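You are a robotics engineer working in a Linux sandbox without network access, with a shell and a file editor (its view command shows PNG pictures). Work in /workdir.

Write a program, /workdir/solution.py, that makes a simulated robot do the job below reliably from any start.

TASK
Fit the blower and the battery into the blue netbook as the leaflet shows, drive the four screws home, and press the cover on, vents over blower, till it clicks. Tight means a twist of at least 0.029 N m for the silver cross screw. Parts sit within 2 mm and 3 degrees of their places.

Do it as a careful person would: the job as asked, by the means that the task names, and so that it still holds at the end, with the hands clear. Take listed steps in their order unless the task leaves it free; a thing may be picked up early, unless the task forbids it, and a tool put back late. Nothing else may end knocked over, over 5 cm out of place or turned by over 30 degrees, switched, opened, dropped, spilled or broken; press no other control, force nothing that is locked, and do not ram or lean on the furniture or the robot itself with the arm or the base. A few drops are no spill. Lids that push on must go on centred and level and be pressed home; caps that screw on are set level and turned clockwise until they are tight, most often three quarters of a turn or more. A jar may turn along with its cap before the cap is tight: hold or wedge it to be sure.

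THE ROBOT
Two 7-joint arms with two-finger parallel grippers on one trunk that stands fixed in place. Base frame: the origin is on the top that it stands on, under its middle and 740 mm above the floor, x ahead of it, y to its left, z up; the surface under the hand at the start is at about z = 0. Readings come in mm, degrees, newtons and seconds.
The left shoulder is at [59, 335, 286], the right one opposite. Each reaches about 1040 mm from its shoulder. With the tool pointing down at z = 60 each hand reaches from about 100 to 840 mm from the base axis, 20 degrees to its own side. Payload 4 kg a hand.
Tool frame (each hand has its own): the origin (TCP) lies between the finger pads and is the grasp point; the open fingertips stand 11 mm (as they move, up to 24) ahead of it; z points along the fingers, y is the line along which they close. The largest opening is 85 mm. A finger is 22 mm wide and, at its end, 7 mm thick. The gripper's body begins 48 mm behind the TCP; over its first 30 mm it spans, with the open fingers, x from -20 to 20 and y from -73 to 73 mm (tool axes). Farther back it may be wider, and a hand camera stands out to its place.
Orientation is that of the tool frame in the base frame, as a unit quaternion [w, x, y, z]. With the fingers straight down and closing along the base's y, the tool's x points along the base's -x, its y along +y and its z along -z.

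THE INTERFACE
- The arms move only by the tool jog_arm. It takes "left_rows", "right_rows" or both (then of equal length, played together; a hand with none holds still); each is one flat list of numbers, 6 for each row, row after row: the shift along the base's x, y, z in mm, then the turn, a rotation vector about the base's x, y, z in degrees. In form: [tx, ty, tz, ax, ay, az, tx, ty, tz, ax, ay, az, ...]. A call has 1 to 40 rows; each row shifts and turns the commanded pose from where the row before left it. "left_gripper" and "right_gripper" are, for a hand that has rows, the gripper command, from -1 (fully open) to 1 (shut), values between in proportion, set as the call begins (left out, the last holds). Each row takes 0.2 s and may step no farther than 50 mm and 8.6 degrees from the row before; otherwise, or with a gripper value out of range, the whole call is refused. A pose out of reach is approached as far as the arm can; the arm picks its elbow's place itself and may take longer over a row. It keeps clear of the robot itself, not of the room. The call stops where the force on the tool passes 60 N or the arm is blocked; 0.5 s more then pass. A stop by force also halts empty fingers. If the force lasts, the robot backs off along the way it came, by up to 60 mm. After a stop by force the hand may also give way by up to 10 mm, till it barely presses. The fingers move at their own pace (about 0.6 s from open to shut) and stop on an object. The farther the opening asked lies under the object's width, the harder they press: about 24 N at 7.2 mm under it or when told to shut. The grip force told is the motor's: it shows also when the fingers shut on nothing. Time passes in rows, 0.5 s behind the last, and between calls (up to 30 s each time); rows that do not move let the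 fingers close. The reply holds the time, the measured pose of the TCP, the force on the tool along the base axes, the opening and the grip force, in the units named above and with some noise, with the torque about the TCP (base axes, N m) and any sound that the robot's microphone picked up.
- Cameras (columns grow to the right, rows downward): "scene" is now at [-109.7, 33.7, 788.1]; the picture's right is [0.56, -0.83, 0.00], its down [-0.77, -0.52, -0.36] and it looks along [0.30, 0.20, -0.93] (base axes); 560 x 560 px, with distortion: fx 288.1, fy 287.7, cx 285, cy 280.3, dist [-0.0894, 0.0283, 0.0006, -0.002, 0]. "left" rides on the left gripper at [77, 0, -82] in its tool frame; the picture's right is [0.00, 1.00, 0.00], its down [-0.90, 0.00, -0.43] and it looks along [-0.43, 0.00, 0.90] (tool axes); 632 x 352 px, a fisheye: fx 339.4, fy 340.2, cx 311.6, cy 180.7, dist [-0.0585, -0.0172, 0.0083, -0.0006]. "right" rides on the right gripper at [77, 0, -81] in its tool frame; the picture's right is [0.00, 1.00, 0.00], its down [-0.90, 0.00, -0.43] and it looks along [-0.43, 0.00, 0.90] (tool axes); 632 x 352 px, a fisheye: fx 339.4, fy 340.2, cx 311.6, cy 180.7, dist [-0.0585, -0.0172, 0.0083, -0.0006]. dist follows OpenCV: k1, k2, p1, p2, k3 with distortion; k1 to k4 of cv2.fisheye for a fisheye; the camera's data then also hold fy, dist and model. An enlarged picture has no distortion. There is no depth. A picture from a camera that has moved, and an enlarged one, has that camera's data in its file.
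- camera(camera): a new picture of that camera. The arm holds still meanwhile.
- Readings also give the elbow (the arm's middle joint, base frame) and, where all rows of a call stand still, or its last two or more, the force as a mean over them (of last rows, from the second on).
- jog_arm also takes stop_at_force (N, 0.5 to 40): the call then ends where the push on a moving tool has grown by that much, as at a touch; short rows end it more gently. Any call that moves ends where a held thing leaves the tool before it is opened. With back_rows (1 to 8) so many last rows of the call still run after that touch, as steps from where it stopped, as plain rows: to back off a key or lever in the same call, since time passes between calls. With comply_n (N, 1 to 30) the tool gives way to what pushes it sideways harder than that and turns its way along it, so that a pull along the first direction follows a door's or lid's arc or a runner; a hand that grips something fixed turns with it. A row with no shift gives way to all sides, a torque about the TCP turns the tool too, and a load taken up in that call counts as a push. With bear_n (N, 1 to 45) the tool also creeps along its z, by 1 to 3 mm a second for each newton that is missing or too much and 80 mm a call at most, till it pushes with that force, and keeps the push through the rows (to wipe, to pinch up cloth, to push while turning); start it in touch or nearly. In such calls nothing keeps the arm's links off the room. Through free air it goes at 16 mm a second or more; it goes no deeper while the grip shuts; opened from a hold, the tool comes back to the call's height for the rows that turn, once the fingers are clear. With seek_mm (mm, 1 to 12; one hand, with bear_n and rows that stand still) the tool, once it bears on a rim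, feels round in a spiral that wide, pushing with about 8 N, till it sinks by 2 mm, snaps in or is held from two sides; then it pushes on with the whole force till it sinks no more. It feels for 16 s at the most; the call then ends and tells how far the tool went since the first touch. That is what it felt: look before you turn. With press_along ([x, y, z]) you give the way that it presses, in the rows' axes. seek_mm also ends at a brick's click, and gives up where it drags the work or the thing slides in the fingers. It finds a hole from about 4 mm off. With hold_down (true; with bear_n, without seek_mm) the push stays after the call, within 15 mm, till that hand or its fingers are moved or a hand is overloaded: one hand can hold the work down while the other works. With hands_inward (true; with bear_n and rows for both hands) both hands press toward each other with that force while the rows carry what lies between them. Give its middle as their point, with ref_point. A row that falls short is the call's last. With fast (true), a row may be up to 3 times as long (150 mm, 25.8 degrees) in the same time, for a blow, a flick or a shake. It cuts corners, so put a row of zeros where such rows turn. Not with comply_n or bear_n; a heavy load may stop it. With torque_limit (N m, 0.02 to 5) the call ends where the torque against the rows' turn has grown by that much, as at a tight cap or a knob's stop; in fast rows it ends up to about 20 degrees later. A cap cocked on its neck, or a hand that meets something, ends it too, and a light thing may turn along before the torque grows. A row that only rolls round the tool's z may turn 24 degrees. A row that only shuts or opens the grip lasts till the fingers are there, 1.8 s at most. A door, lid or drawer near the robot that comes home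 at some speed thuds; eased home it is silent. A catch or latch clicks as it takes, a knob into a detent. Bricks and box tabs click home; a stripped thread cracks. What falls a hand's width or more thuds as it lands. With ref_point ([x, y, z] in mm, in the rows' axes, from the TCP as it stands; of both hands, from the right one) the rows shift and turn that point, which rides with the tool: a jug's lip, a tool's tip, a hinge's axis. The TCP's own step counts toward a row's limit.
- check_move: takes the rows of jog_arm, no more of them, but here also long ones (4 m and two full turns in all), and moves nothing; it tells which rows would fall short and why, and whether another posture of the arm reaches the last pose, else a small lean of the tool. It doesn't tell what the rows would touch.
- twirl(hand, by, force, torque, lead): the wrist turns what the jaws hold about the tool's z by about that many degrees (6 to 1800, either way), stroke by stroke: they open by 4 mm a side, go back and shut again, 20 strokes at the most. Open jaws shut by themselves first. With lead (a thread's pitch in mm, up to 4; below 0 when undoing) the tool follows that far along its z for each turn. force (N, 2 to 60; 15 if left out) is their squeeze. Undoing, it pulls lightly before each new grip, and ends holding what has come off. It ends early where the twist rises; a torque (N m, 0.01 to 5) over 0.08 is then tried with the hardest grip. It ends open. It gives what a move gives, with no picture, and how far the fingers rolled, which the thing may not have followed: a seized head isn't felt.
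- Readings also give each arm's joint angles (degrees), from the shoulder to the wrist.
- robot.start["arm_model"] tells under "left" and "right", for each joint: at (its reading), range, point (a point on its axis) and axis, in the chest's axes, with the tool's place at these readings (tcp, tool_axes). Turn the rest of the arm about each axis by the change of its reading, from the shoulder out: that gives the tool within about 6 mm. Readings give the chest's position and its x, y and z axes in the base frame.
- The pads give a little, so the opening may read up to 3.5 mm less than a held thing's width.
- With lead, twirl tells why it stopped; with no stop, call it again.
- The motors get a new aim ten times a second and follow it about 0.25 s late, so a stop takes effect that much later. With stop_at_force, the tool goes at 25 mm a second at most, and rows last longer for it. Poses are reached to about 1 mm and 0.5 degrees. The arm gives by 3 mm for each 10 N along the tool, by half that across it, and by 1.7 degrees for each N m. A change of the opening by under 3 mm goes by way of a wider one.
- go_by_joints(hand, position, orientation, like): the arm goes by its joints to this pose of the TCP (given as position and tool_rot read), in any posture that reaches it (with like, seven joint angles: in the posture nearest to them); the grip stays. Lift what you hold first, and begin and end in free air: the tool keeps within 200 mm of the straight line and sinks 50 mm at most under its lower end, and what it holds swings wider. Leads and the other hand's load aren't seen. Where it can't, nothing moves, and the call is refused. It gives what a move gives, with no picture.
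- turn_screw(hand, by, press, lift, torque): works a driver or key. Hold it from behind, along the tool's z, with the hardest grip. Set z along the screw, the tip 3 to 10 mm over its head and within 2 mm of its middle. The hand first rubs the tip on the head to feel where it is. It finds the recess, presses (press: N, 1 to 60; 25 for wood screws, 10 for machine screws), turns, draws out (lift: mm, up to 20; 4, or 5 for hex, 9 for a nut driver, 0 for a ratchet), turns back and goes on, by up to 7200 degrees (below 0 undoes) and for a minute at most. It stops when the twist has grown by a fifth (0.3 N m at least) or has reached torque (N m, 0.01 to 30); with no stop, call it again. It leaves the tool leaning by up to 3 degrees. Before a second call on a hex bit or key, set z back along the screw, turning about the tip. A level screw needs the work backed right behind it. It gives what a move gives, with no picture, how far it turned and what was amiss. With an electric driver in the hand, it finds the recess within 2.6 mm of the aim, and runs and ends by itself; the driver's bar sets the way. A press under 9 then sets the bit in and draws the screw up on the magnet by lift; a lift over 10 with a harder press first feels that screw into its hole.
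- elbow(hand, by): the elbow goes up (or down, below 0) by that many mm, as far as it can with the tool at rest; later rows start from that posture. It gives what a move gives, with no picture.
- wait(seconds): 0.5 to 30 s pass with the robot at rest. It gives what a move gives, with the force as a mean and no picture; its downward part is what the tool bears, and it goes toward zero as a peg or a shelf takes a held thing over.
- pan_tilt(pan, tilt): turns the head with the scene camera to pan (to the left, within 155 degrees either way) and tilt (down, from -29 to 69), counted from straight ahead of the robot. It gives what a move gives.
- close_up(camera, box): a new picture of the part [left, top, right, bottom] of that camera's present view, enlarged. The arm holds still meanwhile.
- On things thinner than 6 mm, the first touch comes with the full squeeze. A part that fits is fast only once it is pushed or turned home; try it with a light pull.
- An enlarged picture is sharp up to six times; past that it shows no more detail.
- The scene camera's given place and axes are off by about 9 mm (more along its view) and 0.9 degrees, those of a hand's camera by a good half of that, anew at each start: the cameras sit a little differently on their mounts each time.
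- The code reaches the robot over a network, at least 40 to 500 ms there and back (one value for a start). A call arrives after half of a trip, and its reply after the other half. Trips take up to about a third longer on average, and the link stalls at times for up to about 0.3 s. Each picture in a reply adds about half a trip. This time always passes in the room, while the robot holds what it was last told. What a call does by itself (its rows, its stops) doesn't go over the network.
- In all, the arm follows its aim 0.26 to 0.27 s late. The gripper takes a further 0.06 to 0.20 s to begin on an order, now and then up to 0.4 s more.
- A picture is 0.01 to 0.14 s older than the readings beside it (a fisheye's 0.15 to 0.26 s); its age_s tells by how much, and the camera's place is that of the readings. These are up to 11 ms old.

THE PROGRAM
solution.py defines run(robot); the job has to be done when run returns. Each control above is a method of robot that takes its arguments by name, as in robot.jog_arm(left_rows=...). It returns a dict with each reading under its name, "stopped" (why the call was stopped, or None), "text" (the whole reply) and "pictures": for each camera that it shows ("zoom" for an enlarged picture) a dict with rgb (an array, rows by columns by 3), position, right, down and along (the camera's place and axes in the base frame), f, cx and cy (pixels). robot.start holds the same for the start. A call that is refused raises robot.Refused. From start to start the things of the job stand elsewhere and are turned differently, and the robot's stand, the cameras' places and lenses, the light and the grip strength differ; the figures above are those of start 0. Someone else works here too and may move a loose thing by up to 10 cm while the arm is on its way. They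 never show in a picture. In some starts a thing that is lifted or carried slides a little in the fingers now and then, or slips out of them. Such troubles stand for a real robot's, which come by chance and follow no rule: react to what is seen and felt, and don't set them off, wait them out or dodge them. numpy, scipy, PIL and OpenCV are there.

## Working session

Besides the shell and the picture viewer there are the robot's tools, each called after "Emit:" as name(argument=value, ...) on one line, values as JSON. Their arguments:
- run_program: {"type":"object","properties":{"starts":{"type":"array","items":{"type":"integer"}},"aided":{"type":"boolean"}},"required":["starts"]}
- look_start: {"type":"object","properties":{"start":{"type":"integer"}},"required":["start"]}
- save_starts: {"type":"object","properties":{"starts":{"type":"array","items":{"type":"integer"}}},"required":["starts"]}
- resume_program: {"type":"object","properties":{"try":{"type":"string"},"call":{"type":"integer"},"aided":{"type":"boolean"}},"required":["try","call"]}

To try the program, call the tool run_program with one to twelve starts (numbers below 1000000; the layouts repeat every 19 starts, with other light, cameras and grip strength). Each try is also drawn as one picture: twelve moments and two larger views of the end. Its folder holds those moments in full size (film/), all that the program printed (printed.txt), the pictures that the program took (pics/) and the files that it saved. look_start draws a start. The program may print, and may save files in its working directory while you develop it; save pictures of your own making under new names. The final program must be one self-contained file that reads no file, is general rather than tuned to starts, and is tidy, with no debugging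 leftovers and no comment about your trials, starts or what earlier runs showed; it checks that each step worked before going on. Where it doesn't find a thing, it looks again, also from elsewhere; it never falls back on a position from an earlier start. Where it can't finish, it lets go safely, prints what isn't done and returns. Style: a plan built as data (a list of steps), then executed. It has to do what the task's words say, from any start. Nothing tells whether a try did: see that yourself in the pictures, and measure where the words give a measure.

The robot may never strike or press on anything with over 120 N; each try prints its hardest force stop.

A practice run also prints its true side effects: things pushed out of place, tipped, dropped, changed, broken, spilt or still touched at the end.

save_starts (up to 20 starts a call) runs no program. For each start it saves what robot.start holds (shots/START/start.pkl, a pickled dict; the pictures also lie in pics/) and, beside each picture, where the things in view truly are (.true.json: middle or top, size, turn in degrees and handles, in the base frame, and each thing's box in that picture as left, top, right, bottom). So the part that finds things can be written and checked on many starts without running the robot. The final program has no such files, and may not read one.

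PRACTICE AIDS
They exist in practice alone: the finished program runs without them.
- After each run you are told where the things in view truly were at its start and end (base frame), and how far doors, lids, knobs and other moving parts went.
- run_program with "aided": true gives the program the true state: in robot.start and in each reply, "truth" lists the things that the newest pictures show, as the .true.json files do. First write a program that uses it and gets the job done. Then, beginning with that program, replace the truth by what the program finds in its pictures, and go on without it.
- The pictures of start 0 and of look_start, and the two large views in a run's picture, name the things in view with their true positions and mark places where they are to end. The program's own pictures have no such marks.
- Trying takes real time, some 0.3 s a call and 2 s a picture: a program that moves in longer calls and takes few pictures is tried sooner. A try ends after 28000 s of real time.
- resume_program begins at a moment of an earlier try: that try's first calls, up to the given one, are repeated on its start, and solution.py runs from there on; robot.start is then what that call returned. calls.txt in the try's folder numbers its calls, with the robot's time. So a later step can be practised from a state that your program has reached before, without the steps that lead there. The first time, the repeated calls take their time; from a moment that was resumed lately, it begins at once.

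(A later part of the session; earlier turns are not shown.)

```bash
cd /workdir; cat dev/t16.py; echo ------; cat dev/t17.py; echo -----; ls runs/060_start159/pics | grep png | tr '\n' ' ' | head -c 5000; echo; sed -n 170,400p runs/060_start159/calls.txt | awk '{printf "%s:%s ", $1, $4} END {print ""}'
```

```text
from v import *
import json
D='/workdir/runs/060_start159/pics/'
def view(p):
    j=json.load(open(p[:-4]+'.json')); j['rgb']=np.array(Image.open(p).convert('RGB'))
    c=np.eye(4); c[:3,3]=j['position']; v=View(j,c,np.zeros(6)); v.j=j; return v
if __name__=='__main__':
  rows=[]
  for p in sorted(glob.glob(D+'*_zoom.json'),key=lambda p:int(os.path.basename(p).split('_')[0])):
    j=json.load(open(p)); j['rgb']=np.zeros((4,4,3)); c=np.eye(4); c[:3,3]=j['position']; v=View(j,c,np.zeros(6))
    g=v.ground(v.centre,3); n=int(os.path.basename(p).split('_')[0]); px=v.pixels(np.array([113,322,3.]))
    inside=np.all((px>0)&(px<2*v.centre))
    tilt=np.degrees(np.arccos(-j['along'][2]))
    if length(g[:2]-(130,300))<60 or inside and v.f>700: print(n,np.round(g[:2]).astype(int),'cam',np.round(j['position']).astype(int),'f',round(v.f),'tilt',round(tilt),'*' if inside else '')
------
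from t16 import *
ims=[]
for n in (177,184,216,337,386,628,788,807,1005,1128,1135,1138):
    v=view(D+f'{n:03d}_zoom.png'); I=overlay(v,None,None,400,text=str(n)); d=ImageDraw.Draw(I)
    for p,c in (((113,322,3),(255,0,0)),((138,288,6),(0,0,255))):
        x,y=v.pixels(np.array(p,float))*400/v.rgb.shape[1]; d.ellipse([x-18,y-18,x+18,y+18],outline=c)
    ims.append(I)
sheet(ims,4)
-----
000_left.png 000_right.png 000_scene.png 010_scene.png 011_zoom.png 012_zoom.png 013_zoom.png 014_zoom.png 015_zoom.png 016_zoom.png 017_zoom.png 018_zoom.png 019_zoom.png 020_zoom.png 021_zoom.png 022_zoom.png 023_zoom.png 024_zoom.png 025_zoom.png 030_zoom.png 031_zoom.png 032_zoom.png 041_zoom.png 042_zoom.png 043_zoom.png 051_zoom.png 052_zoom.png 056_zoom.png 061_zoom.png 069_zoom.png 080_zoom.png 081_zoom.png 085_zoom.png 089_zoom.png 094_zoom.png 1000_zoom.png 1001_zoom.png 1005_zoom.png 1006_zoom.png 1007_zoom.png 1008_zoom.png 100_zoom.png 1011_zoom.png 1012_zoom.png 1013_zoom.png 1014_zoom.png 1020_zoom.png 1021_zoom.png 1022_zoom.png 1023_zoom.png 1026_zoom.png 1027_zoom.png 1028_zoom.png 1029_zoom.png 1037_zoom.png 1038_zoom.png 1039_zoom.png 1040_zoom.png 1043_zoom.png 1044_zoom.png 1045_zoom.png 1046_zoom.png 1050_zoom.png 1053_zoom.png 1056_zoom.png 1059_zoom.png 105_zoom.png 1062_zoom.png 1065_zoom.png 1068_zoom.png 1071_zoom.png 1076_zoom.png 1079_zoom.png 1082_zoom.png 1086_zoom.png 1089_zoom.png 1092_zoom.png 1096_zoom.png 1099_zoom.png 1113_zoom.png 1116_zoom.png 1119_zoom.png 1124_zoom.png 1128_zoom.png 1129_zoom.png 1130_zoom.png 1131_zoom.png 1135_zoom.png 1138_zoom.png 1142_zoom.png 1147_zoom.png 1150_zoom.png 1155_zoom.png 1159_zoom.png 1162_zoom.png 1165_zoom.png 1168_zoom.png 1171_zoom.png 1174_zoom.png 1177_zoom.png 1182_zoom.png 1185_zoom.png 1188_zoom.png 1191_zoom.png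 1197_zoom.png 1198_zoom.png 1199_zoom.png 119_zoom.png 1200_zoom.png 1204_zoom.png 1208_zoom.png 1211_zoom.png 1214_zoom.png 1217_zoom.png 1220_zoom.png 1223_zoom.png 1226_zoom.png 1229_zoom.png 1232_zoom.png 1235_zoom.png 1240_zoom.png 1243_zoom.png 1246_zoom.png 1249_zoom.png 1254_zoom.png 1257_zoom.png 1260_zoom.png 1263_zoom.png 1266_zoom.png 1269_zoom.png 1282_zoom.png 1285_zoom.png 1288_zoom.png 1300_zoom.png 1303_zoom.png 1306_zoom.png 1321_zoom.png 1324_zoom.png 1327_zoom.png 1332_zoom.png 1335_zoom.png 1336_zoom.png 1337_zoom.png 1338_zoom.png 133_zoom.png 1342_zoom.png 1345_zoom.png 1348_zoom.png 1351_zoom.png 1354_zoom.png 1357_zoom.png 1360_zoom.png 1363_zoom.png 1368_zoom.png 1371_zoom.png 1374_zoom.png 1377_zoom.png 1382_zoom.png 1385_zoom.png 1388_zoom.png 1393_zoom.png 1396_zoom.png 1399_zoom.png 1402_zoom.png 1405_zoom.png 1408_zoom.png 1411_zoom.png 1415_zoom.png 1418_zoom.png 1421_zoom.png 1424_zoom.png 1427_zoom.png 142_zoom.png 1430_zoom.png 1433_zoom.png 1436_zoom.png 1439_zoom.png 1444_zoom.png 1447_zoom.png 1452_zoom.png 1458_zoom.png 1462_zoom.png 1465_zoom.png 1468_zoom.png 1471_zoom.png 1477_zoom.png 147_zoom.png 1480_zoom.png 1483_zoom.png 1487_zoom.png 1490_zoom.png 1493_zoom.png 1496_zoom.png 1499_zoom.png 1503_zoom.png 1504_zoom.png 1505_zoom.png 1506_zoom.png 1509_zoom.png 1510_zoom.png 1511_zoom.png 1512_zoom.png 1515_zoom.png 1516_zoom.png 1517_zoom.png 1518_zoom.png 1521_zoom.png 1522_zoom.png 1523_zoom.png 1524_zoom.png 1527_zoom.png 1528_zoom.png 1529_zoom.png 1530_zoom.png 1533_zoom.png 1534_zoom.png 1535_zoom.png 1536_zoom.png 1539_zoom.png 1540_zoom.png 1541_zoom.png 1542_zoom.png 159_zoom.png 169_zoom.png 177_zoom.png 184_zoom.png 194_zoom.png 200_zoom.png 209_zoom.png 216_zoom.png 220_zoom.png 223_zoom.png 228_zoom.png 232_zoom.png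 246_zoom.png 252_zoom.png 259_zoom.png 266_zoom.png 270_zoom.png 283_zoom.png 286_zoom.png 292_zoom.png 301_zoom.png 308_zoom.png 312_zoom.png 315_zoom.png 320_zoom.png 323_zoom.png 326_zoom.png 337_zoom.png 338_zoom.png 339_zoom.png 340_zoom.png 344_zoom.png 345_zoom.png 346_zoom.png 347_zoom.png 350_zoom.png 351_zoom.png 352_zoom.png 353_zoom.png 358_zoom.png 359_zoom.png 360_zoom.png 361_zoom.png 364_zoom.png 365_zoom.png 366_zoom.png 367_zoom.png 371_zoom.png 372_zoom.png 373_zoom.png 374_zoom.png 377_zoom.png 378_zoom.png 379_zoom.png 380_zoom.png 384_zoom.png 385_zoom.png 386_zoom.png 387_zoom.png 391_zoom.png 392_zoom.png 393_zoom.png 394_zoom.png 402_zoom.png 403_zoom.png 404_zoom.png 405_zoom.png 408_zoom.png 409_zoom.png 410_zoom.png 411_zoom.png 421_zoom.png 422_zoom.png 423_zoom.png 424_zoom.png 427_zoom.png 428_zoom.png 429_zoom.png 430_zoom.png 433_zoom.png 436_zoom.png 440_zoom.png 443_zoom.png 446_zoom.png 449_zoom.png 452_zoom.png 455_zoom.png 458_zoom.png 461_zoom.png 464_zoom.png 468_zoom.png 471_zoom.png 474_zoom.png 477_zoom.png 480_zoom.png 483_zoom.png 486_zoom.png 489_zoom.png 492_zoom.png 496_zoom.png 499_zoom.png 502_zoom.png 505_zoom.png 510_zoom.png 515_zoom.png 518_zoom.png 521_zoom.png 527_zoom.png 535_zoom.png 538_zoom.png 541_zoom.png 547_zoom.png 550_zoom.png 553_zoom.png 556_zoom.png 559_zoom.png 562_zoom.png 565_zoom.png 570_zoom.png 573_zoom.png 576_zoom.png 579_zoom.png 583_zoom.png 586_zoom.png 589_zoom.png 595_zoom.png 596_zoom.png 597_zoom.png 598_zoom.png 601_zoom.png 602_zoom.png 603_zoom.png 604_zoom.png 608_zoom.png 609_zoom.png 610_zoom.png 611_zoom.png 614_zoom.png 615_zoom.png 616_zoom.png 617_zoom.png 620_zoom.png 621_zoom.png 622_zoom.png 623_zoom.png 627_zoom.png 628_zoom.png 629_zoom.png 630_zo
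170:close_up 171:go_by_joints 172:jog_arm 173:jog_arm 174:go_by_joints 175:go_by_joints 176:go_by_joints 177:wait 178:close_up 179:go_by_joints 180:go_by_joints 181:go_by_joints 182:go_by_joints 183:go_by_joints 184:wait 185:close_up 186:go_by_joints 187:wait 188:close_up 189:go_by_joints 190:wait 191:close_up 192:jog_arm 193:go_by_joints 194:go_by_joints 195:wait 196:close_up 197:jog_arm 198:go_by_joints 199:wait 200:close_up 201:jog_arm 202:go_by_joints 203:go_by_joints 204:go_by_joints 205:jog_arm 206:jog_arm 207:go_by_joints 208:go_by_joints 209:go_by_joints 210:go_by_joints 211:go_by_joints 212:wait 213:close_up 214:go_by_joints 215:jog_arm 216:go_by_joints 217:wait 218:close_up 219:go_by_joints 220:jog_arm 221:jog_arm 222:go_by_joints 223:go_by_joints 224:wait 225:close_up 226:go_by_joints 227:go_by_joints 228:go_by_joints 229:go_by_joints 230:wait 231:close_up 232:jog_arm 233:go_by_joints 234:wait 235:close_up 236:jog_arm 237:go_by_joints 238:jog_arm 239:jog_arm 240:go_by_joints 241:go_by_joints 242:go_by_joints 243:go_by_joints 244:go_by_joints 245:go_by_joints 246:wait 247:close_up 248:go_by_joints 249:wait 250:close_up 251:go_by_joints 252:go_by_joints 253:jog_arm 254:go_by_joints 255:wait 256:close_up 257:go_by_joints 258:jog_arm 259:jog_arm 260:go_by_joints 261:go_by_joints 262:go_by_joints 263:wait 264:close_up 265:go_by_joints 266:go_by_joints 267:go_by_joints 268:go_by_joints 269:go_by_joints 270:wait 271:close_up 272:go_by_joints 273:wait 274:close_up 275:go_by_joints 276:wait 277:close_up 278:jog_arm 279:go_by_joints 280:go_by_joints 281:wait 282:close_up 283:go_by_joints 284:wait 285:close_up 286:go_by_joints 287:wait 288:close_up 289:jog_arm 290:go_by_joints 291:go_by_joints 292:go_by_joints 293:go_by_joints 294:go_by_joints 295:go_by_joints 296:go_by_joints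 297:wait 298:close_up 299:close_up 300:close_up 301:close_up 302:go_by_joints 303:go_by_joints 304:wait 305:close_up 306:close_up 307:close_up 308:close_up 309:go_by_joints 310:wait 311:close_up 312:close_up 313:close_up 314:close_up 315:go_by_joints 316:go_by_joints 317:wait 318:close_up 319:close_up 320:close_up 321:close_up 322:go_by_joints 323:wait 324:close_up 325:close_up 326:close_up 327:close_up 328:go_by_joints 329:go_by_joints 330:wait 331:close_up 332:close_up 333:close_up 334:close_up 335:go_by_joints 336:wait 337:close_up 338:close_up 339:close_up 340:close_up 341:go_by_joints 342:go_by_joints 343:wait 344:close_up 345:close_up 346:close_up 347:close_up 348:go_by_joints 349:wait 350:close_up 351:close_up 352:close_up 353:close_up 354:go_by_joints 355:go_by_joints 356:go_by_joints 357:go_by_joints 358:go_by_joints 359:go_by_joints 360:wait 361:close_up 362:close_up 363:close_up 364:close_up 365:go_by_joints 366:wait 367:close_up 368:close_up 369:close_up 370:close_up 371:go_by_joints 372:go_by_joints 373:go_by_joints 374:go_by_joints 375:go_by_joints 376:go_by_joints 377:go_by_joints 378:wait 379:close_up 380:close_up 381:close_up 382:close_up 383:go_by_joints 384:wait 385:close_up 386:close_up 387:close_up 388:close_up 389:go_by_joints 390:wait 391:close_up 392:go_by_joints 393:wait 394:close_up 395:go_by_joints 396:wait 397:close_up 398:go_by_joints 399:wait 400:close_up 
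```

```bash
cd /workdir; cat src/j_fitting.py
```

```text
# ---------------------------------------------------------------- the steps of the job

PRESS, TWIST, HOVER = 6, 0.07, 16
BARE_FLOOR = (((-110, -42), (-108, -78)), ((-75, -10), (-45, -10)), ((75, -10), (45, -10)), ((110, -42), (108, -78)))
COVER_PRESSES = (0, 0, 22), (0, 45, 30), (0, -45, 30), (90, -10, 30), (-90, -10, 30), (0, 0, 40)
Driving = namedtuple("Driving", "stance stroke score")


class Fitter(Handler):
    """Does the steps. `tight` are the holes whose screws are home; `trouble` is what has last gone wrong."""

    def __init__(self, robot):
        super().__init__(robot)
        self.tight, self.trouble, self.reachable, self.pressed = set(), None, False, False

    # -- making room

    def in_reach(self, shift):
        """Could the hands fit the battery and drive all screws with ease, were the netbook so much farther away?"""
        battery, netbook, hands = self.battery, self.netbook.pose @ flat(0, shift), self.hands.values()
        bay, tips = netbook @ SEATS["battery"], [netbook @ flat(*hole, HEAD_HOME) for hole in HOLES]
        return (any(self.placing(hand, battery, battery.shape, holds.poses[0], holds.width, bay).score > 20
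                    for hand in hands for holds in battery.shape.holds if not holds.spare)
                and all(any(self.driving(hand, tip, inverse(DRIVER_HOLD)).score > -7 for hand in hands)
                        for tip in tips))

    def make_reachable(self):
        """Draw a netbook that lies too close to a shoulder a little way off, by the inside of its far wall."""
        shift = next(filter(self.in_reach, (0, 20, 25)), 30)
        if shift:
            self.locate(self.netbook)
            self.poke([self.netbook.pose @ hold((8, 80, 17.5), yaw, 0, 0) for yaw in (0, 180)], self.netbook, 25)
            if self.hand.touch(25, 4, step=3):
                raise Trouble("the fingers don't get into the netbook")
        self.reachable = True
        if shift:
            away = np.r_[self.netbook.pose[:3, 1], 0, 0, 0]
            self.hand.jog([away * (shift + 11) / 20] * 20, stop_at_force=30)
            self.hand.jog([-2 * away] * 2)
            self.hand.lift(30)
            self.note(self.netbook, self.netbook.pose @ flat(0, shift))
            self.locate(self.netbook)

    def strays(self):
        """The loose screws that have fallen over, are not on the table or can't be gripped; the highest first."""
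        return sorted((screw for screw in self.screws if screw.shape.fallen or screw.pose[2, 3] > 3 or screw.missed),
                      key=lambda screw: -screw.pose[2, 3])

    def stand_stray(self):
        """Stand a stray screw on the table."""
        screw, hole = self.strays()[0], self.hole(1, SCREW_SET)
        if screw.missed:
            return self.make_way(screw)
        self.locate_screw(screw)
        if screw not in self.strays() or self.accept(screw):
            return
        places = list(itertools.islice(filter(lambda place: self.best_grasp(screw, hole, were=(SCREW_STANDS, place)),
                                              self.free_places(screw, turns=(0,))), 4))
        if not places:
            raise OutOfReach("there is no free place for a screw")
        handy = [place for place in places if self.best_grasp(screw, place)]
        if not handy and self.push_out(screw):
            return
        if not handy and not self.best_grasp(screw, None, shifting=True):
            return self.make_way(screw)
        place, *_ = handy or places
        self.pick(screw, place)
        self.set_down(place)

    def accept(self, screw):
        """Count a screw as set if it stands in a hole of the fitted battery. True if it does."""
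        for index in range(len(HOLES)) if self.battery.seat is not None and screw.shape is SCREW_STANDS else ():
            if apart(screw.pose, self.hole(index, 0)) < 1.2:
                self.forget(screw)
                self.heights[index] = HEAD_SET
        return screw not in self.screws

    def make_way(self, screw):
        """Take away the part that keeps the fingers from a screw; before the battery, the screws that stand in it."""
        place = screw.pose[:3, 3]
        part = min((self.blower, self.battery, self.cover), key=lambda part: part.body.distance(place))
        if part.body.distance(place) > 25 or place[2] > part.middle[2] - 4 or part is self.battery and self.tight:
            self.dismiss(screw)
        elif part is self.battery and self.heights:
            self.unset_screw(min(self.heights))
        else:
            self.move_aside(part, self.netbook.pose @ SEATS[part.name])
            screw.missed = False

    def unset_screw(self, index):
        """Take a screw out of the hole in which it has been stood: a little turn in and a longer one back free it."""
        self.locate(self.netbook)
        place, leans = self.hole(index, SCREW_SET), np.arange(-8, 9, 2)
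        tools = place @ np.array([holds_all_round(6, lean, 7) for lean in leans])
        costs = np.repeat(3 * np.abs(leans), tools.shape[1])
        target = self.poke(tools.reshape(-1, 4, 4), self.battery, 25, costs, opening=15, stroke=90)
        hand = self.hand
        for _ in range(0 if hand.touch(20, 4, step=3) else 3):
            hand.settle(target, 0.8)
            hand.roll(-45, place)
            hand.fingers(0)
            hand.roll(-45, place, torque_limit=0.1)
            hand.roll(90, place, torque_limit=0.2)
            if hand.opening > 5 and not hand.jog([[0, 0, 1, 0, 0, 0]] * 6, stop_at_force=3)["stopped"]:
                del self.heights[index]
                self.lift_off(self.note_screw(SCREW_STANDS, place), SCREW_STANDS, inverse(target) @ place)
                return self.put_away()
            hand.fingers(15)
        raise Trouble("a screw doesn't come out of its hole")

    # -- the parts

    def bring(self, part):
        """Hold the part over its place, with both it and the netbook measured. Gives the place."""
        seat = SEATS[part.name]
        self.pick(part, self.netbook.pose @ seat)
        for _ in range(3):
            self.carry(self.netbook.pose @ seat)
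            view = self.check_grip()
            if part is self.cover or self.track_netbook(view):
                return self.netbook.pose @ seat
            self.locate(self.netbook)
        raise Trouble(f"the netbook doesn't show under the {part.name}")

    def press(self, force):
        self.hand.jog([[0] * 6] * 5, bear_n=force, press_along=[0, 0, -1])
        self.hand.nudge(self.hand.pose)

    def sits(self, part):
        """Measure whether the part is in its place, and note it."""
        part.seat = None
        view = self.locate(part)
        if part is not self.cover and not self.track_netbook(view):
            self.locate(self.netbook)
        seat = inverse(self.netbook.pose) @ part.pose
        error = inverse(SEATS[part.name]) @ seat
        slack = 4 if part is self.cover and self.clicked() else 1
        if length(error[:2, 3]) < 1.5 * slack and error[2, 3] < 1.3 * slack and length(turn_of(error)) < 2 * slack:
            self.note(part, part.pose, seat)
        return part.seat is not None

    def check_seated(self, part):
        if not self.sits(part):
            raise Trouble(f"the {part.name} doesn't sit in its place")

    def fit_part(self, part):
        """Put the blower or the battery into its bay."""
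        if not self.ease_in(self.bring(part), 10, 3, 1.5, 0.7):
            raise Trouble(f"the {part.name} doesn't go into its bay")
        self.press(8)
        self.release()
        self.check_seated(part)

    # -- setting screws

    def set_screw(self, index):
        """Stand the nearest loose screw in a hole."""
        screw = min(self.screws, key=lambda screw: apart(screw.pose, self.hole(index, 0)))
        self.pick(screw, self.hole(index, SCREW_SET))
        hand = self.hand
        self.carry(self.hole(index, SCREW_SET))
        if not self.track_netbook(hand.look(apply(hand.pose, (0, 0, 40)), 110)):
            self.locate(self.netbook)
            self.carry(self.hole(index, SCREW_SET))
        beside = flat(*3.7 * hand.pose[:2, 1]) @ self.hole(index, TAB_TOP)
        self.shift_held((0, 0, -self.feel(beside, 6, 2, below=5)))
        hand.lift(2)
        head = apply(self.held_pose, (0, 0, SCREW.level))
        seen = screw_heads([hand.look(head, 14, at_load=True)], head, 4, self.held_pose[2, 3])
        if seen and seen[0].ring > 0.6:
            self.shift_held((seen[0].pose - self.held_pose)[:3, 3])
        if not self.ease_in(self.hole(index, SCREW_SET), 5.2, 2, 1.5, 0.8):
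            raise Trouble("the screw doesn't find its hole")
        self.release()
        self.forget(screw)
        self.heights[index] = HEAD_SET
        self.check_hole(index)

    def check_hole(self, index):
        """See that a screw stands in this hole."""
        for last_try in (False, True):
            head = self.hole(index, self.heights[index])
            self.face(head[:3, 3], 170, 12 * last_try)
            seen = screw_heads([self.hand.look(head[:3, 3], 17)], head[:3, 3], 5, head[2, 3] - SCREW.level)
            if seen and seen[0].ring > 0.68 and seen[0].cross > 0.15 and apart(seen[0].pose, head) < 1.5 + last_try:
                return
            if not last_try:
                self.locate(self.netbook)
        del self.heights[index]
        self.suspect(head)
        raise Trouble("the screw doesn't stand in its hole")

    # -- driving screws

    def driver_fallen(self):
        """Does the driver lie somewhere, or lean in its foot?"""
        return self.driver.shape.fallen or self.driver_stowed and tilt_of(self.driver_seat) > 1

    def retrieve_driver(self):
        """Stand the driver upright in its foot. If it lies nowhere, it may still be there."""
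        try:
            self.sight(self.driver)
        except Unseen:
            self.driver.shape, self.driver_stowed = DRIVER_STANDS, True
            return self.check_foot(doubtful=True)
        if not self.best_grasp(self.driver, None, shifting=True) and self.push_out(self.driver):
            return
        self.pick(self.driver, flat(*self.foot.pose[:2, 3], DRIVER_REST), shifting=self.driver_stowed)
        self.stow_driver()

    def driving(self, hand, tip, grip):
        """The stance at the start of each stroke, and its length. The driver leans a little if the arm needs that."""
        best = Driving(None, 0, UNFIT / 2)
        for cost, lean, stroke in sorted((4 * lean + 12 * (stroke < 180), lean, stroke)
                                         for lean in range(0, 9, 2) for stroke in (180, 90)):
            if best.score > 28 - cost:
                break
            options = itertools.product(range(0, 360, 30 if lean else 360), range(0, 360, 15))
            stance = hand.stance([tip @ flat(yaw=way) @ frame(turn=(lean, 0, 0)) @ flat(yaw=yaw) @ inverse(grip)
                                  for way, yaw in options], FLATS, cost, rise=20, stroke=stroke, spindle=grip)
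            best = max(best, Driving(stance, stroke, stance.score), key=lambda driving: driving.score)
        return best

    def driver_askew(self):
        """Has the driver slid or swung so far in the fingers that it needs a new grip?"""
        grip = DRIVER_HOLD @ self.held.grip
        return tilt_of(grip) > 7 or length(apply(grip, DRIVER_HOLD[:3, 3]) - DRIVER_HOLD[:3, 3]) > 9

    def take_driver(self, index):
        """Have the driver, well gripped, in a hand that can drive this screw."""
        home, tip = flat(*self.foot.pose[:2, 3], DRIVER_REST), self.hole(index, HEAD_HOME)
        scores = {hand: self.driving(hand, tip, inverse(DRIVER_HOLD)).score + 12 * bool(len(hand.load))
                  for hand in self.hands.values()
                  if self.best_grasp(self.driver, home, hands=[hand], were=(DRIVER_STANDS, home))}
        hand = max(scores, key=scores.get, default=None)
        if hand is None or scores[hand] < UNFIT / 4:
            raise OutOfReach("no hand can reach both the screwdriver and the screw")
        if self.held and (hand is not self.hand or self.driver_askew()
                          or self.driving(hand, tip, self.held.grip).stance is None):
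            self.stow_driver()
        if not self.held:
            self.pick(self.driver, home, hands=[hand])

    def gauge_driver(self, index, axis):
        """Find the driver's tip: by a picture, and by a touch on the netbook's floor beside the screw."""
        hand = self.hand
        floors = [flat(*apply(self.netbook.pose, (*spot, FLOOR))) @ axis for spot in BARE_FLOOR[index]]
        postures, spare = hand.linkage.solve(np.array(floors) @ inverse(self.held.grip), hand.posture[2])
        floor = floors[np.argmax(np.minimum(spare, 12) + np.minimum(hand.clearance(postures, FLATS), 15))]
        hand.lift(max(12, 44 - self.held_pose[2, 3]))
        self.hold_at(flat(z=34) @ floor, 2)
        self.check_driver()
        self.hold_at(flat(z=34) @ floor, 1)
        hand.touch(24, 2, step=2)
        hand.lift(3)
        if hand.touch(self.held_pose[2, 3] - FLOOR + 8, 2, step=0.6):
            self.shift_held((0, 0, FLOOR - self.held_pose[2, 3]))
        hand.lift(32)
        if not self.check_driver():
            raise Trouble("the screwdriver doesn't show in the fingers")

    def aim_at_screw(self, head):
        """From one picture: how the driver sits in the fingers, and where the screw's head is now.

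        None if the driver has slid.
        """
        before, view = self.held_pose, self.check_driver(3)
        if view is None or apart(before, self.held_pose) > 2.5:
            return None
        seen = screw_heads([view], head, 4, head[2] - SCREW.level)
        if not seen or seen[0].ring < 0.55:
            raise Trouble("the screw is not under the screwdriver")
        return np.r_[seen[0].pose[:2, 3], head[2]]

    def drive_screw(self, index):
        """Turn the screw in, stroke by stroke, till it is down and has stopped two strokes by its twist.

        When a stroke ends at a height that doesn't fit, the driver may have slid and is gauged anew.
        """
        if not self.held:
            self.check_hole(index)
        self.take_driver(index)
        hand = self.hand
        for _ in range(2):
            stance, stroke, _ = self.driving(hand, self.hole(index, HEAD_HOME), self.held.grip)
            if stance is None:
                raise Trouble("the screw can't be reached as the screwdriver is held")
            hand.approach(stance, 22)
            if self.track_netbook(hand.look(apply(hand.pose, (0, 0, 70)), 110)):
                break
            self.locate(self.netbook)
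        axis = frame(turn=turn_of(stance.pose @ self.held.grip))
        head, stops, gauged = self.hole(index, self.heights[index])[:3, 3], 0, False
        for _ in range(4500 // stroke):
            fresh = not gauged
            if fresh:
                self.gauge_driver(index, axis)
            if self.driver_askew():
                raise Trouble("the screwdriver has slid in the fingers")
            hover = flat(*head) @ axis @ flat(z=HOVER) @ inverse(self.held.grip)
            if abs(hand.posture[2]) > 30:
                hand.approach(Stance(hover, stance.posture, 0), 15)
            hand.settle(hover, 3)
            aim = self.aim_at_screw(head)
            gauged = aim is not None
            if gauged:
                head = aim
                top, tight = self.stroke(flat(*head) @ axis, stroke)
                gauged = -1.2 < top - head[2] < 0.9 and (top < HEAD_HOME + 1.2 or not tight)
                if gauged or fresh:
                    self.heights[index] = head[2] = np.clip(top, HEAD_HOME, HEAD_SET)
                stops = stops + 1 if tight and gauged else 0
            if stops == 2:
                self.tight.add(index)
                return hand.lift(12)
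            hand.roll((yaw_of(inverse(self.held_pose) @ axis) + 90) % 360 - 90, self.held_pose)
        raise Trouble("the screw doesn't get tight")

    def stroke(self, head, angle):
        """Set the bit on the head, turn it and lift it. Gives the head's height, and whether the twist rose."""
        hand = self.hand
        hand.settle(head @ flat(z=2.5) @ inverse(self.held.grip), 1)
        reply = hand.roll(-angle, self.held_pose, [[0] * 6] * 3, bear_n=PRESS, torque_limit=TWIST, comply_n=2)
        top = self.held_pose[2, 3] + RECESS
        if top < HEAD_HOME + 1.2 or reply["stopped"]:
            self.draw_out()
        hand.nudge(flat(*(max(top, head[2, 3]) + HOVER - self.held_pose[2, 3]) * head[:3, 2]) @ hand.pose)
        return top, "torque" in (reply["stopped"] or "")

    def draw_out(self):
        """Take the twist off the bit and lift it out of the head, so that the netbook doesn't come along."""
        up = [*self.held_pose[:3, 2], 0, 0, 0]
        for back in (2, 2, -2, 4):
            self.hand.roll(back, self.held_pose, [up])
            if not self.hand.jog([up] * 7, stop_at_force=4)["stopped"]:
                return

    # -- the cover

    def clicked(self):
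        """Has the cover been heard to snap on, and not to pop off since?"""
        return self.link.heard.rfind("snap") > self.link.heard.rfind("pop")

    def take_cover_off(self):
        self.move_aside(self.cover, self.netbook.pose @ SEATS["cover"])

    def lay_cover(self):
        """Lay the cover on the netbook and press it down while it is held."""
        if self.netbook.body.distance(self.cover.shape.balls(self.cover.pose)[:, :3] * (1, 1, 0.3)).min() < 0:
            if self.sits(self.cover):
                return
            self.take_cover_off()
        self.check_seated(self.blower)
        self.link.heard = ""
        if not self.ease_in(self.bring(self.cover), 12, 3, 3.5, 1) and not self.clicked():
            raise Trouble("the cover doesn't go down")
        for force in (8, 14, 22):
            if not self.clicked():
                self.press(force)
        self.release()
        self.check_seated(self.cover)

    def press_cover(self):
        """Press the cover home in its middle, and round about till it has clicked for good; or else take it off."""
        for *spot, force in COVER_PRESSES:
            with contextlib.suppress(OutOfReach):
                self.poke([self.cover.pose @ hold((*spot, 6), yaw, lean, 0)
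                           for yaw in range(0, 360, 30) for lean in (0, 10)], self.cover, 15)
                self.hand.touch(22, 4)
                self.press(force)
                self.hand.lift(30)
                self.pressed = self.clicked()
                if self.pressed:
                    return
        self.take_cover_off()

    # -- when a step has gone wrong

    def recover(self):
        """Take stock of what the hand holds, raise it clear and empty it."""
        had_driver = self.holds(self.driver)
        if self.held and not len(self.hand.load):
            self.note_slip()
        if self.holds(self.cover) and self.clicked():
            self.release()
        if self.hand and self.hand.pose[2, 3] < 160:
            with contextlib.suppress(Stuck):
                if not self.held:
                    self.hand.fingers(min(self.hand.opening + 9, 85))
                self.hand.lift(35)
        if self.held:
            self.put_away()
        elif had_driver and self.driver_stowed:
            self.check_foot(doubtful=True)
        self.trouble = None

    def give_up(self):
        """Put down what is held, if need be just anywhere, and take the hands away."""
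        with contextlib.suppress(Trouble):
            self.recover()
        with contextlib.suppress(Trouble):
            if self.held and len(self.hand.load):
                self.set_down(self.free_place(self.held.thing, lambda place: self.stance_for(place).score > -20))
        with contextlib.suppress(Trouble):
            self.park()
```

```bash
cd /workdir; cat src/g_things.py; cat dev/hooks.py
```

```text
# ---------------------------------------------------------------- the things of the job, and how they are held

SEATS = {"blower": flat(-85, 43.7, 10), "battery": flat(0, -50, 10), "cover": flat(0, 0, 19)}
MAT_SPANS = (-165, 165), (-115, 115), (-1, 2)
FLOOR, TAB_TOP = 10.0, 18.2
SCREW_SET, HEAD_SET, HEAD_HOME, RECESS = 15.0, 27.0, 22.0, 3.0
FLATS, EDGES = 21.2, 22.85

# Where the upright screw and screwdriver are in the axes of the lying ones.
SCREW_LAID, DRIVER_LAID = frame((-5.8, 0, 1.55), (0, 75, 0)), frame((-64, 0, 10.6), (0, 90, 0))


def hold(point, yaw, lean, width, by_corner=False):
    """The tool's pose in a thing's axes: fingertips no lower than `point`, leaning about the closing line."""
    along = np.clip(lean, -9.5, 9.5) * by_corner
    lift = (11 - abs(along)) * np.sin(np.radians(abs(lean)))
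    return flat(*point, yaw) @ DOWN @ frame((0, 0, -lift), (0, lean, 0)) @ frame((along, 0, -fingertips(width)))


class Holds(namedtuple("Holds", "cost width poses spare turned", defaults=(False, None))):
    """Tool poses that grip a thing across the same width and come to the same.

    `spare` ones only serve to shift it. `turned` is the shape in which it is put down, and the tool's pose in that.
    """

    def serve(self, shifting):
        return self.spare or not self.turned if shifting else not self.spare


def holds_from_above(point, yaw, width, leans, most=-1, by_corner=False, cost=0):
    """Holds from both sides and at several leans. Those that lean more than `most` are spare."""
    return [Holds(cost + 0.4 * abs(lean), width, [hold(point, yaw + way, lean, width, by_corner)], abs(lean) > most)
            for lean in leans for way in (0, 180)]


def holds_all_round(height, lean, width, aside=0.0):
    return [hold((0, 0, height), yaw, lean, width, True) @ flat(aside) for yaw in range(0, 360, 15)]


def cramped_holds(along, roll, aside):
    """Holds on the lying screwdriver from one side, drawn back so that the lower finger clears the table."""
    axis = flat(z=DRIVER_LAID[2, 3])
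    moved = axis @ frame(turn=(roll, 0, 0)) @ flat(0, aside, 0.3 * abs(roll)) @ inverse(axis)
    return [holds._replace(poses=[moved @ holds.poses[0]])
            for holds in holds_from_above((along, 0, 1), 0, FLATS, (0,), cost=15 + 0.2 * abs(roll))]


def righting_hold(cost, width, pose, upright, laid):
    """A slanting hold on a lying thing, with which it can be stood up."""
    return Holds(cost, width, [pose], turned=(upright, inverse(laid) @ pose))


def finger_points(opening, inward=0.0):
    """Points on the ends of both fingers, in tool axes. The fingers are about to shut by `inward`."""
    across = np.linspace(-11, 11, 12)
    zones = [(across, (0, 2, 4, 6.5), (0,)), ((-11, 11), (0, 2.5, 5, 7.5), range(2, 17, 2)), (across, (9, 12), (14,)),
             (across * (1.14 if inward > 2 else 1), np.linspace(0, -inward, 4), (0,))]
    return np.vstack([corners(along, np.outer((-1, 1), np.add(opening / 2, outward)).ravel(),
                              np.subtract(fingertips(opening), back)) for along, outward, back in zones])


def blade(yaw, lean, roll, opening):
    """A tool pose with the middle of one finger's lowest edge at the origin. The roll raises the other finger."""
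    tool = flat(yaw=yaw) @ DOWN @ frame(turn=(roll, 0, 0)) @ frame(turn=(0, lean, 0))
    ends = apply(tool, corners((0, -11, 11), np.multiply((-1, 1), opening / 2 + 3.5), (fingertips(opening),)))
    return flat(*-ends[ends[:, 2].round(2).argmin()]) @ tool


# Tool poses, each with its cost, that push a thing along x. They are aimed at the point `at` in the thing's axes.
Pushers = namedtuple("Pushers", "at opening poses costs")


def screw_pushers(at):
    """The corner of one finger, which gets into narrow places."""
    options = corners(range(0, 360, 90), (0, 20, -20, 45, -45), (15, -15), (0, 2, -2, 4, -4))
    return Pushers(at, 70, np.array([flat(0, aside) @ blade(*turns, 70) for *turns, aside in options]),
                   np.abs(options) @ (0, 0.05, 0, 1.5))


class Shape:
    """A way in which a thing rests. `bodies` are the spans of boxes that fill it.

    To take it, the fingers open `room` wider than it and lift it by `rise`.
    """

    def __init__(self, model, bodies, holds=(), room=14.0, rise=30.0, fallen=False, pushers=None):
        self.model, self.bodies, self.holds = model, bodies, sorted(holds, key=lambda holds: holds.cost)
        self.room, self.rise, self.fallen, self.pushers = room, rise, fallen, pushers

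    def blocks(self, pose):
        return [box(pose, *spans) for spans in self.bodies]

    def balls(self, pose):
        """Balls that fill the shape at this pose."""
        balls = []
        for block in self.blocks(pose):
            radius = block.half.min()
            stations = [np.linspace(radius - half, half - radius, int((half - radius) / 11) + 2 - (half == radius))
                        for half in block.half]
            balls += [(*centre, radius) for centre in apply(block.pose, corners(*stations))]
        return np.array(balls)


SCREW_STANDS = Shape(
    SCREW, [((-3.5, 3.5), (-3.5, 3.5), (0, 12))],
    [Holds(0.4 * abs(lean), 7, holds_all_round(6, lean, 7)) for lean in range(-30, 31, 10)],
    room=8, rise=25, pushers=screw_pushers((0, 0, 0)))

SCREW_LIES = Shape(
    LYING_SCREW, [((-0.5, 6.5), (-3.5, 3.5), (0, 7)), ((-6, 0), (-2, 2), (0.3, 4.3))],
    [*[righting_hold(abs(lean - 55), 7, hold((2.3 + 0.35 * (55 - lean), 0, 0.3), 0, lean, 7, True),
                     SCREW_STANDS, SCREW_LAID) for lean in (55, 52, 58, 49)],
     *holds_from_above((3, 0, 0.3), 0, 7, (0, -25, 25, -45, 45), by_corner=True),
     *holds_from_above((0.5, 0, 0.3), 90, 12.4, (0, -25, 25, -45, 45), by_corner=True, cost=5),
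     *[holds for way in (-1, 1) for holds in
       holds_from_above((3 + 8.5 * way, 0, 0.3), 0, 7, (0,), cost=3)
       + holds_from_above((1.5, 0, 0.3), 25 * way, 7, (0,), cost=4)
       + holds_from_above((0.5, 8.5 * way, 0.3), 90, 12.4, (0,), cost=8)]],
    room=8, rise=25, fallen=True, pushers=screw_pushers((3, 0, 0)))

SCREW_ON_ITS_HEAD = Shape(
    SCREW, SCREW_STANDS.bodies,
    [Holds(2 * height, width, holds_all_round(height, 0, width, 7.5), True,
           (SCREW_LIES, hold((3, 0, 0.3), 180, 55, 7, True))) for height, width in ((0.6, 7), (6.5, 5))],
    room=8, rise=25, fallen=True, pushers=SCREW_STANDS.pushers)

DRIVER_HOLD = hold((0, 0, 81.6), 0, 0, 21)
DRIVER_STANDS = Shape(
    DRIVER, [((-8, 8), (-8, 8), (34, 128)), ((-3, 3), (-3, 3), (0, 34))],
    [Holds(0, FLATS, holds_all_round(81.6, 0, 21)), *holds_from_above((0, 0, 81.6), 0, FLATS, (-30, -15, 15, 30))],
    rise=58)

DRIVER_LIES = Shape(
    LYING_DRIVER, [((-31, 67), (-10, 10), (0, 20)), ((-64, -31), (-3, 3), (7, 13))],
    [*[righting_hold(0.3 * abs(lean - 48), FLATS, hold((16, 0, 1), 0, lean, FLATS), DRIVER_STANDS, DRIVER_LAID)
       for lean in (58, 48, 38, 25, 12, 0)],
     *holds_from_above((16, 0, 1), 0, FLATS, range(-30, 31, 15)),
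     *[holds for way in corners((16, 45), (-20, -10, 0, 10, 20), (-3.5, 3.5)) for holds in cramped_holds(*way)]],
    room=10, rise=58, fallen=True,
    pushers=Pushers((25, 0, 0), 0, np.array([hold((0, 0, 0), yaw, 0, 0) for yaw in range(0, 360, 15)]), 0))


class Thing:
    """A thing on the table. `base` is the height that it is first looked for at, `home` where it was first taken from.

    `weight` is in newtons. A screw is `sure` once it has been seen from close by, and `missed` if no grip took it.
    """

    def __init__(self, name, shape, base=0.0, weight=0.0):
        self.name, self.shape, self.base, self.weight = name, shape, base, weight
        self.pose = self.seat = self.home = None
        self.sure, self.missed, self.pushes = False, False, 0

    @property
    def model(self):
        return self.shape.model

    @property
    def middle(self):
        return apply(self.pose, (0, 0, self.model.level))

    @property
    def body(self):
        return self.shape.blocks(self.pose)[0]


def things_of_the_job():
    leans = range(-40, 41, 10)
    return [
        Thing("netbook", Shape(NETBOOK, [((-141, 141), (-96, 96), (0, 27))])),
        Thing("blower", Shape(BLOWER, [((-36, 36), (-28, 28), (0, 9))],
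                              holds_from_above((0, 19, 2.5), 90, 49, range(-40, 41, 8), 16)
                              + holds_from_above((0, 0.2, 2.5), 0, 55.5, range(-16, 17, 8)))),
        Thing("battery", Shape(BATTERY, [((-114, 114), (-26, 40), (0, 10))],
                               holds_from_above((0, 0, 1), 0, 52, leans, 20)
                               + [holds for u in (-28, 28)
                                  for holds in holds_from_above((u, 0, 1), 0, 52, (0, -20, 20), cost=8)]),
              base=12, weight=2),
        Thing("cover", Shape(COVER, [((-140, 140), (-95, 95), (0, 14))],
                             [holds for v in STRIPS for holds in holds_from_above((0, v, 6.8), 0, 10, leans, 20)]),
              base=16, weight=1),
        Thing("screwdriver's foot", Shape(FOOT, [((-30, 30), (-30, 30), (0, 6)), ((-11, 11), (-11, 11), (0, 39))])),
        Thing("screwdriver", DRIVER_STANDS, weight=0.6)]

# ======== development hooks ========
import pickle as _pk, time as _time, traceback as _tb, os as _os, sys as _sys
LOG=[]; TAG=['']; TRUTH=[None]; CALLS=[]; WALL={}; FIT=[None]
_T0=_time.time(); _PICS=open('pics.bin','wb')
_look=Camera.look
def _logged(self,point,radius,at_load=False):
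    v=_look(self,point,radius,at_load)
    if v is not None:
        d=dict(rgb=cv2.imencode('.png',v.rgb.astype(np.uint8))[1].tobytes(),f=v.f,centre=v.centre,carrier=v.carrier,aim=v.aim,mount=v.mount.copy(),
               clear=cv2.imencode('.png',v.clear)[1].tobytes(),cam=self.name,t=self.link.now['t'],point=np.array(point,float),radius=radius,
               tag=TAG[0]+':'+'<'.join(_sys._getframe(i).f_code.co_name for i in (2,3,4)),truth=TRUTH[0],call=len(CALLS))
        if self.name!='scene':
            d.update(tool=self.pose,opening=self.opening)
            if FIT[0] and FIT[0].held: d['held']=(FIT[0].held.thing.name,FIT[0].held.grip)
        _pk.dump(d,_PICS); _PICS.flush(); LOG.append(None); v.index=len(LOG)-1
    return v
Camera.look=_logged
_call=Link.call; _SEEN={}; _CALLS=open('calls.bin','wb')
def _called(self,control,**a):
    t=_time.time()
    try: r=_call(self,control,**a)
    except Stuck as e:
        say('   !! REFUSED',control,str(e)[-70:],*([a['hand'],'from',np.round(self.now[a['hand']+'_joint angles']).tolist(),'to',np.round(a['like']).tolist(),np.round(a['position']).tolist()] if control=='go_by_joints' else [])); raise
    w=WALL.setdefault(control,[0,0]); w[0]+=1; w[1]+=_time.time()-t
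    if r.get('truth'):
        TRUTH[0]=r['truth']
        for t in r['truth']:
            seen=_SEEN.setdefault(t['name'],[]); c=np.array(t['centre'])
            if not any(length(c-o)<3 and abs(t.get('tilt',0)-tl)<8 for o,tl in seen):
                if len(CALLS)>45 and not (FIT[0].held and FIT[0].held.thing.name.split()[0] in t['name'] and length(FIT[0].held_pose[:2,3]-c[:2])<25): say('   TRUE',t['name'],t['centre'],t['yaw'],t.get('tilt'),'(first)' if not seen else '')
                seen.append((c,t.get('tilt',0)))
    CALLS.append((control,{k:np.array(v) if isinstance(v,np.ndarray) else v for k,v in a.items()},{k:v for k,v in r.items() if k not in('pictures','truth','arm_model')},TAG[0])); _pk.dump(CALLS[-1],_CALLS); _CALLS.flush(); CALLS[-1]=None
    for l in r['text'].splitlines():
        if any(k in l for k in('heard','leant','left the tool','blocked')): say('   !!',control,l[:150])
    return r
Link.call=_called
_OUT=open('trace.txt','w',buffering=1)
def say(*a): print(f'[{len(CALLS)} p{len(LOG)} t{CALLS and FIT[0].link.now["t"] or 0:.0f}]',*a,file=_OUT)
def show(T): return np.round(np.r_[T[:3,3],yaw_of(T),tilt_of(T)],1).tolist()
def brief(x):
    if isinstance(x,Fit): return f'Fit({show(x.pose)} {x.score:.2f} {x.shown:.2f})'
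    if isinstance(x,Sighting): return f'Head({show(x.pose)[:3]} {x.ring:.2f} {x.cross:.2f})'
    if isinstance(x,Grasp): return f'Grasp({x.hand.side} {show(x.hold@inverse(DOWN))} {x.posture.round().tolist()} {x.score:.0f})'
    if isinstance(x,Driving): return f'Driving({brief(x.stance)} {x.stroke})'
    if isinstance(x,Stance) and x.posture is None: return 'Stance(None)'
    if isinstance(x,Stance): return f'Stance({show(x.pose@inverse(DOWN))} {None if x.posture is None else x.posture.round().tolist()} {x.score:.0f})'
    if isinstance(x,(Thing,)): return x.name
    if isinstance(x,Shape): return str(shape_name(x))
    if isinstance(x,Hand): return x.side
    if isinstance(x,View): return f'p{x.index}'
    if isinstance(x,Model): return next((k for k,v in globals().items() if v is x),'model')
    if isinstance(x,np.ndarray): return str(show(x)) if x.shape==(4,4) else str(np.round(x,1).tolist())
    if isinstance(x,(list,tuple)): return '['+' '.join(brief(y) for y in x[:6])+']'
    if isinstance(x,(float,np.floating)): return f'{x:.2f}'
    return str(x)
_depth=[0]
def watch(owner,name,args=9,inner=False):
    f=owner[name] if isinstance(owner,dict) else getattr(owner,name)
    def g(*a,**k):
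        quiet=_depth[0]>0; _depth[0]+=not inner
        try: r=f(*a,**k)
        finally: _depth[0]-=not inner
        b=a if isinstance(owner,dict) else a[1:]
        if not quiet: say(' ',name,*[brief(x) for x in b[:args]],'->',brief(r))
        return r
    if isinstance(owner,dict): owner[name]=g
    else: setattr(owner,name,g)
for _n,_k in (('search',2),('fit_lying',2),('measure',2),('screw_heads',0),('specks',0),('fallen_driver',0),('standing_driver',0),('driver_from_the_side',0),('driver_by_its_handle',0)): watch(globals(),_n,_k)
for _n,_k in (('best_grasp',1),('driving',2),('free_place',1),('screws_in',3)): watch(Fitter,_n,_k)
for _n,_k in (('feel',2),('take',1),('hold',2),('sits',1),('lower_fingers',2),('make_way',1),('unset_screw',1),('accept',1),('gauge_length',0),('push_out',1)): watch(Fitter,_n,_k,True)
_jog=Hand.jog
def _jogged(self,rows,**o):
    r=_jog(self,rows,**o)
    if 'bear_n' in o or self.side+'_gripper' in o or (o.get('stop_at_force')==4 and r['stopped']):
        h=FIT[0].held
        say('  jog',{k:v for k,v in o.items() if k!='ref_point'},show(FIT[0].held_pose if h else self.pose),'j3,7',self.posture[[2,6]].round().tolist(),'open',self.opening,r[self.side+'_contact_force'],r[self.side+'_torque'],(r['stopped'] or '')[:60])
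    return r
Hand.jog=_jogged
_cmd=Hand.command
def _cmded(self,control,**a):
    r=_cmd(self,control,**a)
    if control=='turn_screw':
        h=FIT[0].held; say('  turn',a['by'],'->',r.get('turned'),r['stopped'],show(FIT[0].held_pose),self.posture.round().tolist(),'open',self.opening)
    return r
Hand.command=_cmded

SHAPES={k:v for k,v in list(globals().items()) if isinstance(v,Shape)}
def shape_name(x): return next((k for k,v in SHAPES.items() if v is x),None)
def snapshot(f):
    return dict(call=len(CALLS),start={k:v for k,v in _START[0].items() if k!='truth'},room={k:[tuple(b) if isinstance(b,Box) else dict(taken=np.packbits(b.taken),tall=np.packbits(b.tall),shape=b.taken.shape) for b in v] for k,v in f.room.items()},
        mounts={k:c.mount.copy() for k,c in {**f.hands,'scene':f.head}.items()},cal={k:h.calibrated for k,h in f.hands.items()},
        things={t.name:(t.pose,t.seat,t.home,shape_name(t.shape)) for t in f.things+f.screws},hand=f.hand and f.hand.side,
        held=f.held and (f.held.thing.name,f.held.grip,len(f.hand.load)),leads=[(l.__name__,p) for l,p in f.leads],heard=f.link.heard,
        plain=_pk.loads(_pk.dumps({k:v for k,v in f.__dict__.items() if isinstance(v,(bool,int,float,set,str)) or k in('heights','no_screws','misses','driver_seat')})))
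_START=[None]
def _unbox(b):
    if not isinstance(b,dict): return Box(*b)
    t=Terrain.__new__(Terrain); un=lambda a:np.unpackbits(a)[:np.prod(b['shape'])].reshape(b['shape'])>0
    t.chart=Chart([],Terrain.LOW,Terrain.HIGH,0,Terrain.SCALE); t.tall=un(b['tall']); t.mark(un(b['taken'])); return t
def restore(robot,S,now=None):
    now=now or robot.start; robot.start=S['start']; f=_Fitter(robot); f.link.now=now
    f.room.clear(); f.room.update({k.replace('foot',"screwdriver's foot") if k=='foot' else k:[_unbox(b) for b in v] for k,v in S['room'].items()})
    for k,c in {**f.hands,'scene':f.head}.items(): c.mount[:]=S['mounts'][k]
    for k,h in f.hands.items(): h.calibrated=S['cal'][k]
    by={t.name:t for t in f.things}; by['foot']=f.foot
    for n,v in S['things'].items():
        if n not in by: by[n]=Thing(n,SCREW_STANDS); f.screws.append(by[n])
        t=by[n]; t.pose,t.seat=v[:2]
        if len(v)>2: t.home=v[2]; t.shape=SHAPES.get(v[3],t.shape)
    for n,p in S.get('screws',()): t=Thing(n,SCREW_STANDS); t.pose=p; f.screws.append(t)
    f.numbers=itertools.count(50); f.hand=f.hands.get(S['hand']); f.__dict__.update(S['plain'])
    if 'leads' not in S: f.heights={}; f.looked=True; del f.__dict__['clicked']
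    f.leads=[(getattr(f,n),p) for n,p in S.get('leads',())]; f.link.heard=S.get('heard','')
    if S['held']:
        f.hold(by[S['held'][0]],S['held'][1])
        if len(S['held'])>2 and not S['held'][2]: f.hand.load=NO_LOAD
    return f
STATES={}
_STATES=open('states.bin','wb')
def _stream(path):
    f=open(path,'rb')
    while f.peek(1): yield _pk.load(f)
_make_plan=make_plan; _run=run; _Fitter=Fitter
RESUME=None; SKIP=(); LIMIT=999
class Halt(BaseException): pass
def make_plan(f):
    FIT[0]=f
    def wrap(step):
        def action():
            n=len(STATES)
            if n>=LIMIT: raise Halt()
            TAG[0]=str(n); _pk.dump(snapshot(f),_STATES); _STATES.flush(); STATES[n]=None; say('STEP',n,step.words,'| screws',[(shape_name(s.shape)[6:8],*show(s.pose)[:3]) for s in f.screws],{k:round(float(v),1) for k,v in f.heights.items()})
            try: return step.action()
            except Exception as e:
                say('TROUBLE' if isinstance(e,Trouble) else 'CRASH',repr(e),'at',' < '.join(x.name for x in _tb.extract_tb(e.__traceback__)[::-1] if x.name not in('g','action')))
                if not isinstance(e,Trouble): say(_tb.format_exc())
                raise
        return step._replace(action=action)
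    return [wrap(s) for s in _make_plan(f) if not any(w in s.words for w in SKIP)]
def run(robot):
    global Fitter
    TRUTH[0]=robot.start.get('truth'); _START[0]=robot.start
    if RESUME:
        _p=f'/workdir/runs/{RESUME[0]}/states'; S=(list(_stream(_p+'.bin')) if _os.path.exists(_p+'.bin') else _pk.load(open(_p+'.pkl','rb')))[RESUME[1]]; _START[0]=S['start']; f=restore(robot,S); Fitter=lambda robot: f
    try: _run(robot)
    except Halt: say('HALT')
    except Exception as e:
        say('CRASH',_tb.format_exc()); print('CRASH',repr(e)[:100])
    finally:
        say('END wall',round(_time.time()-_T0),'cpu',round(_time.process_time()),'MB',__import__('resource').getrusage(0).ru_maxrss//1024,{k:(n,round(t)) for k,(n,t) in WALL.items()})
```

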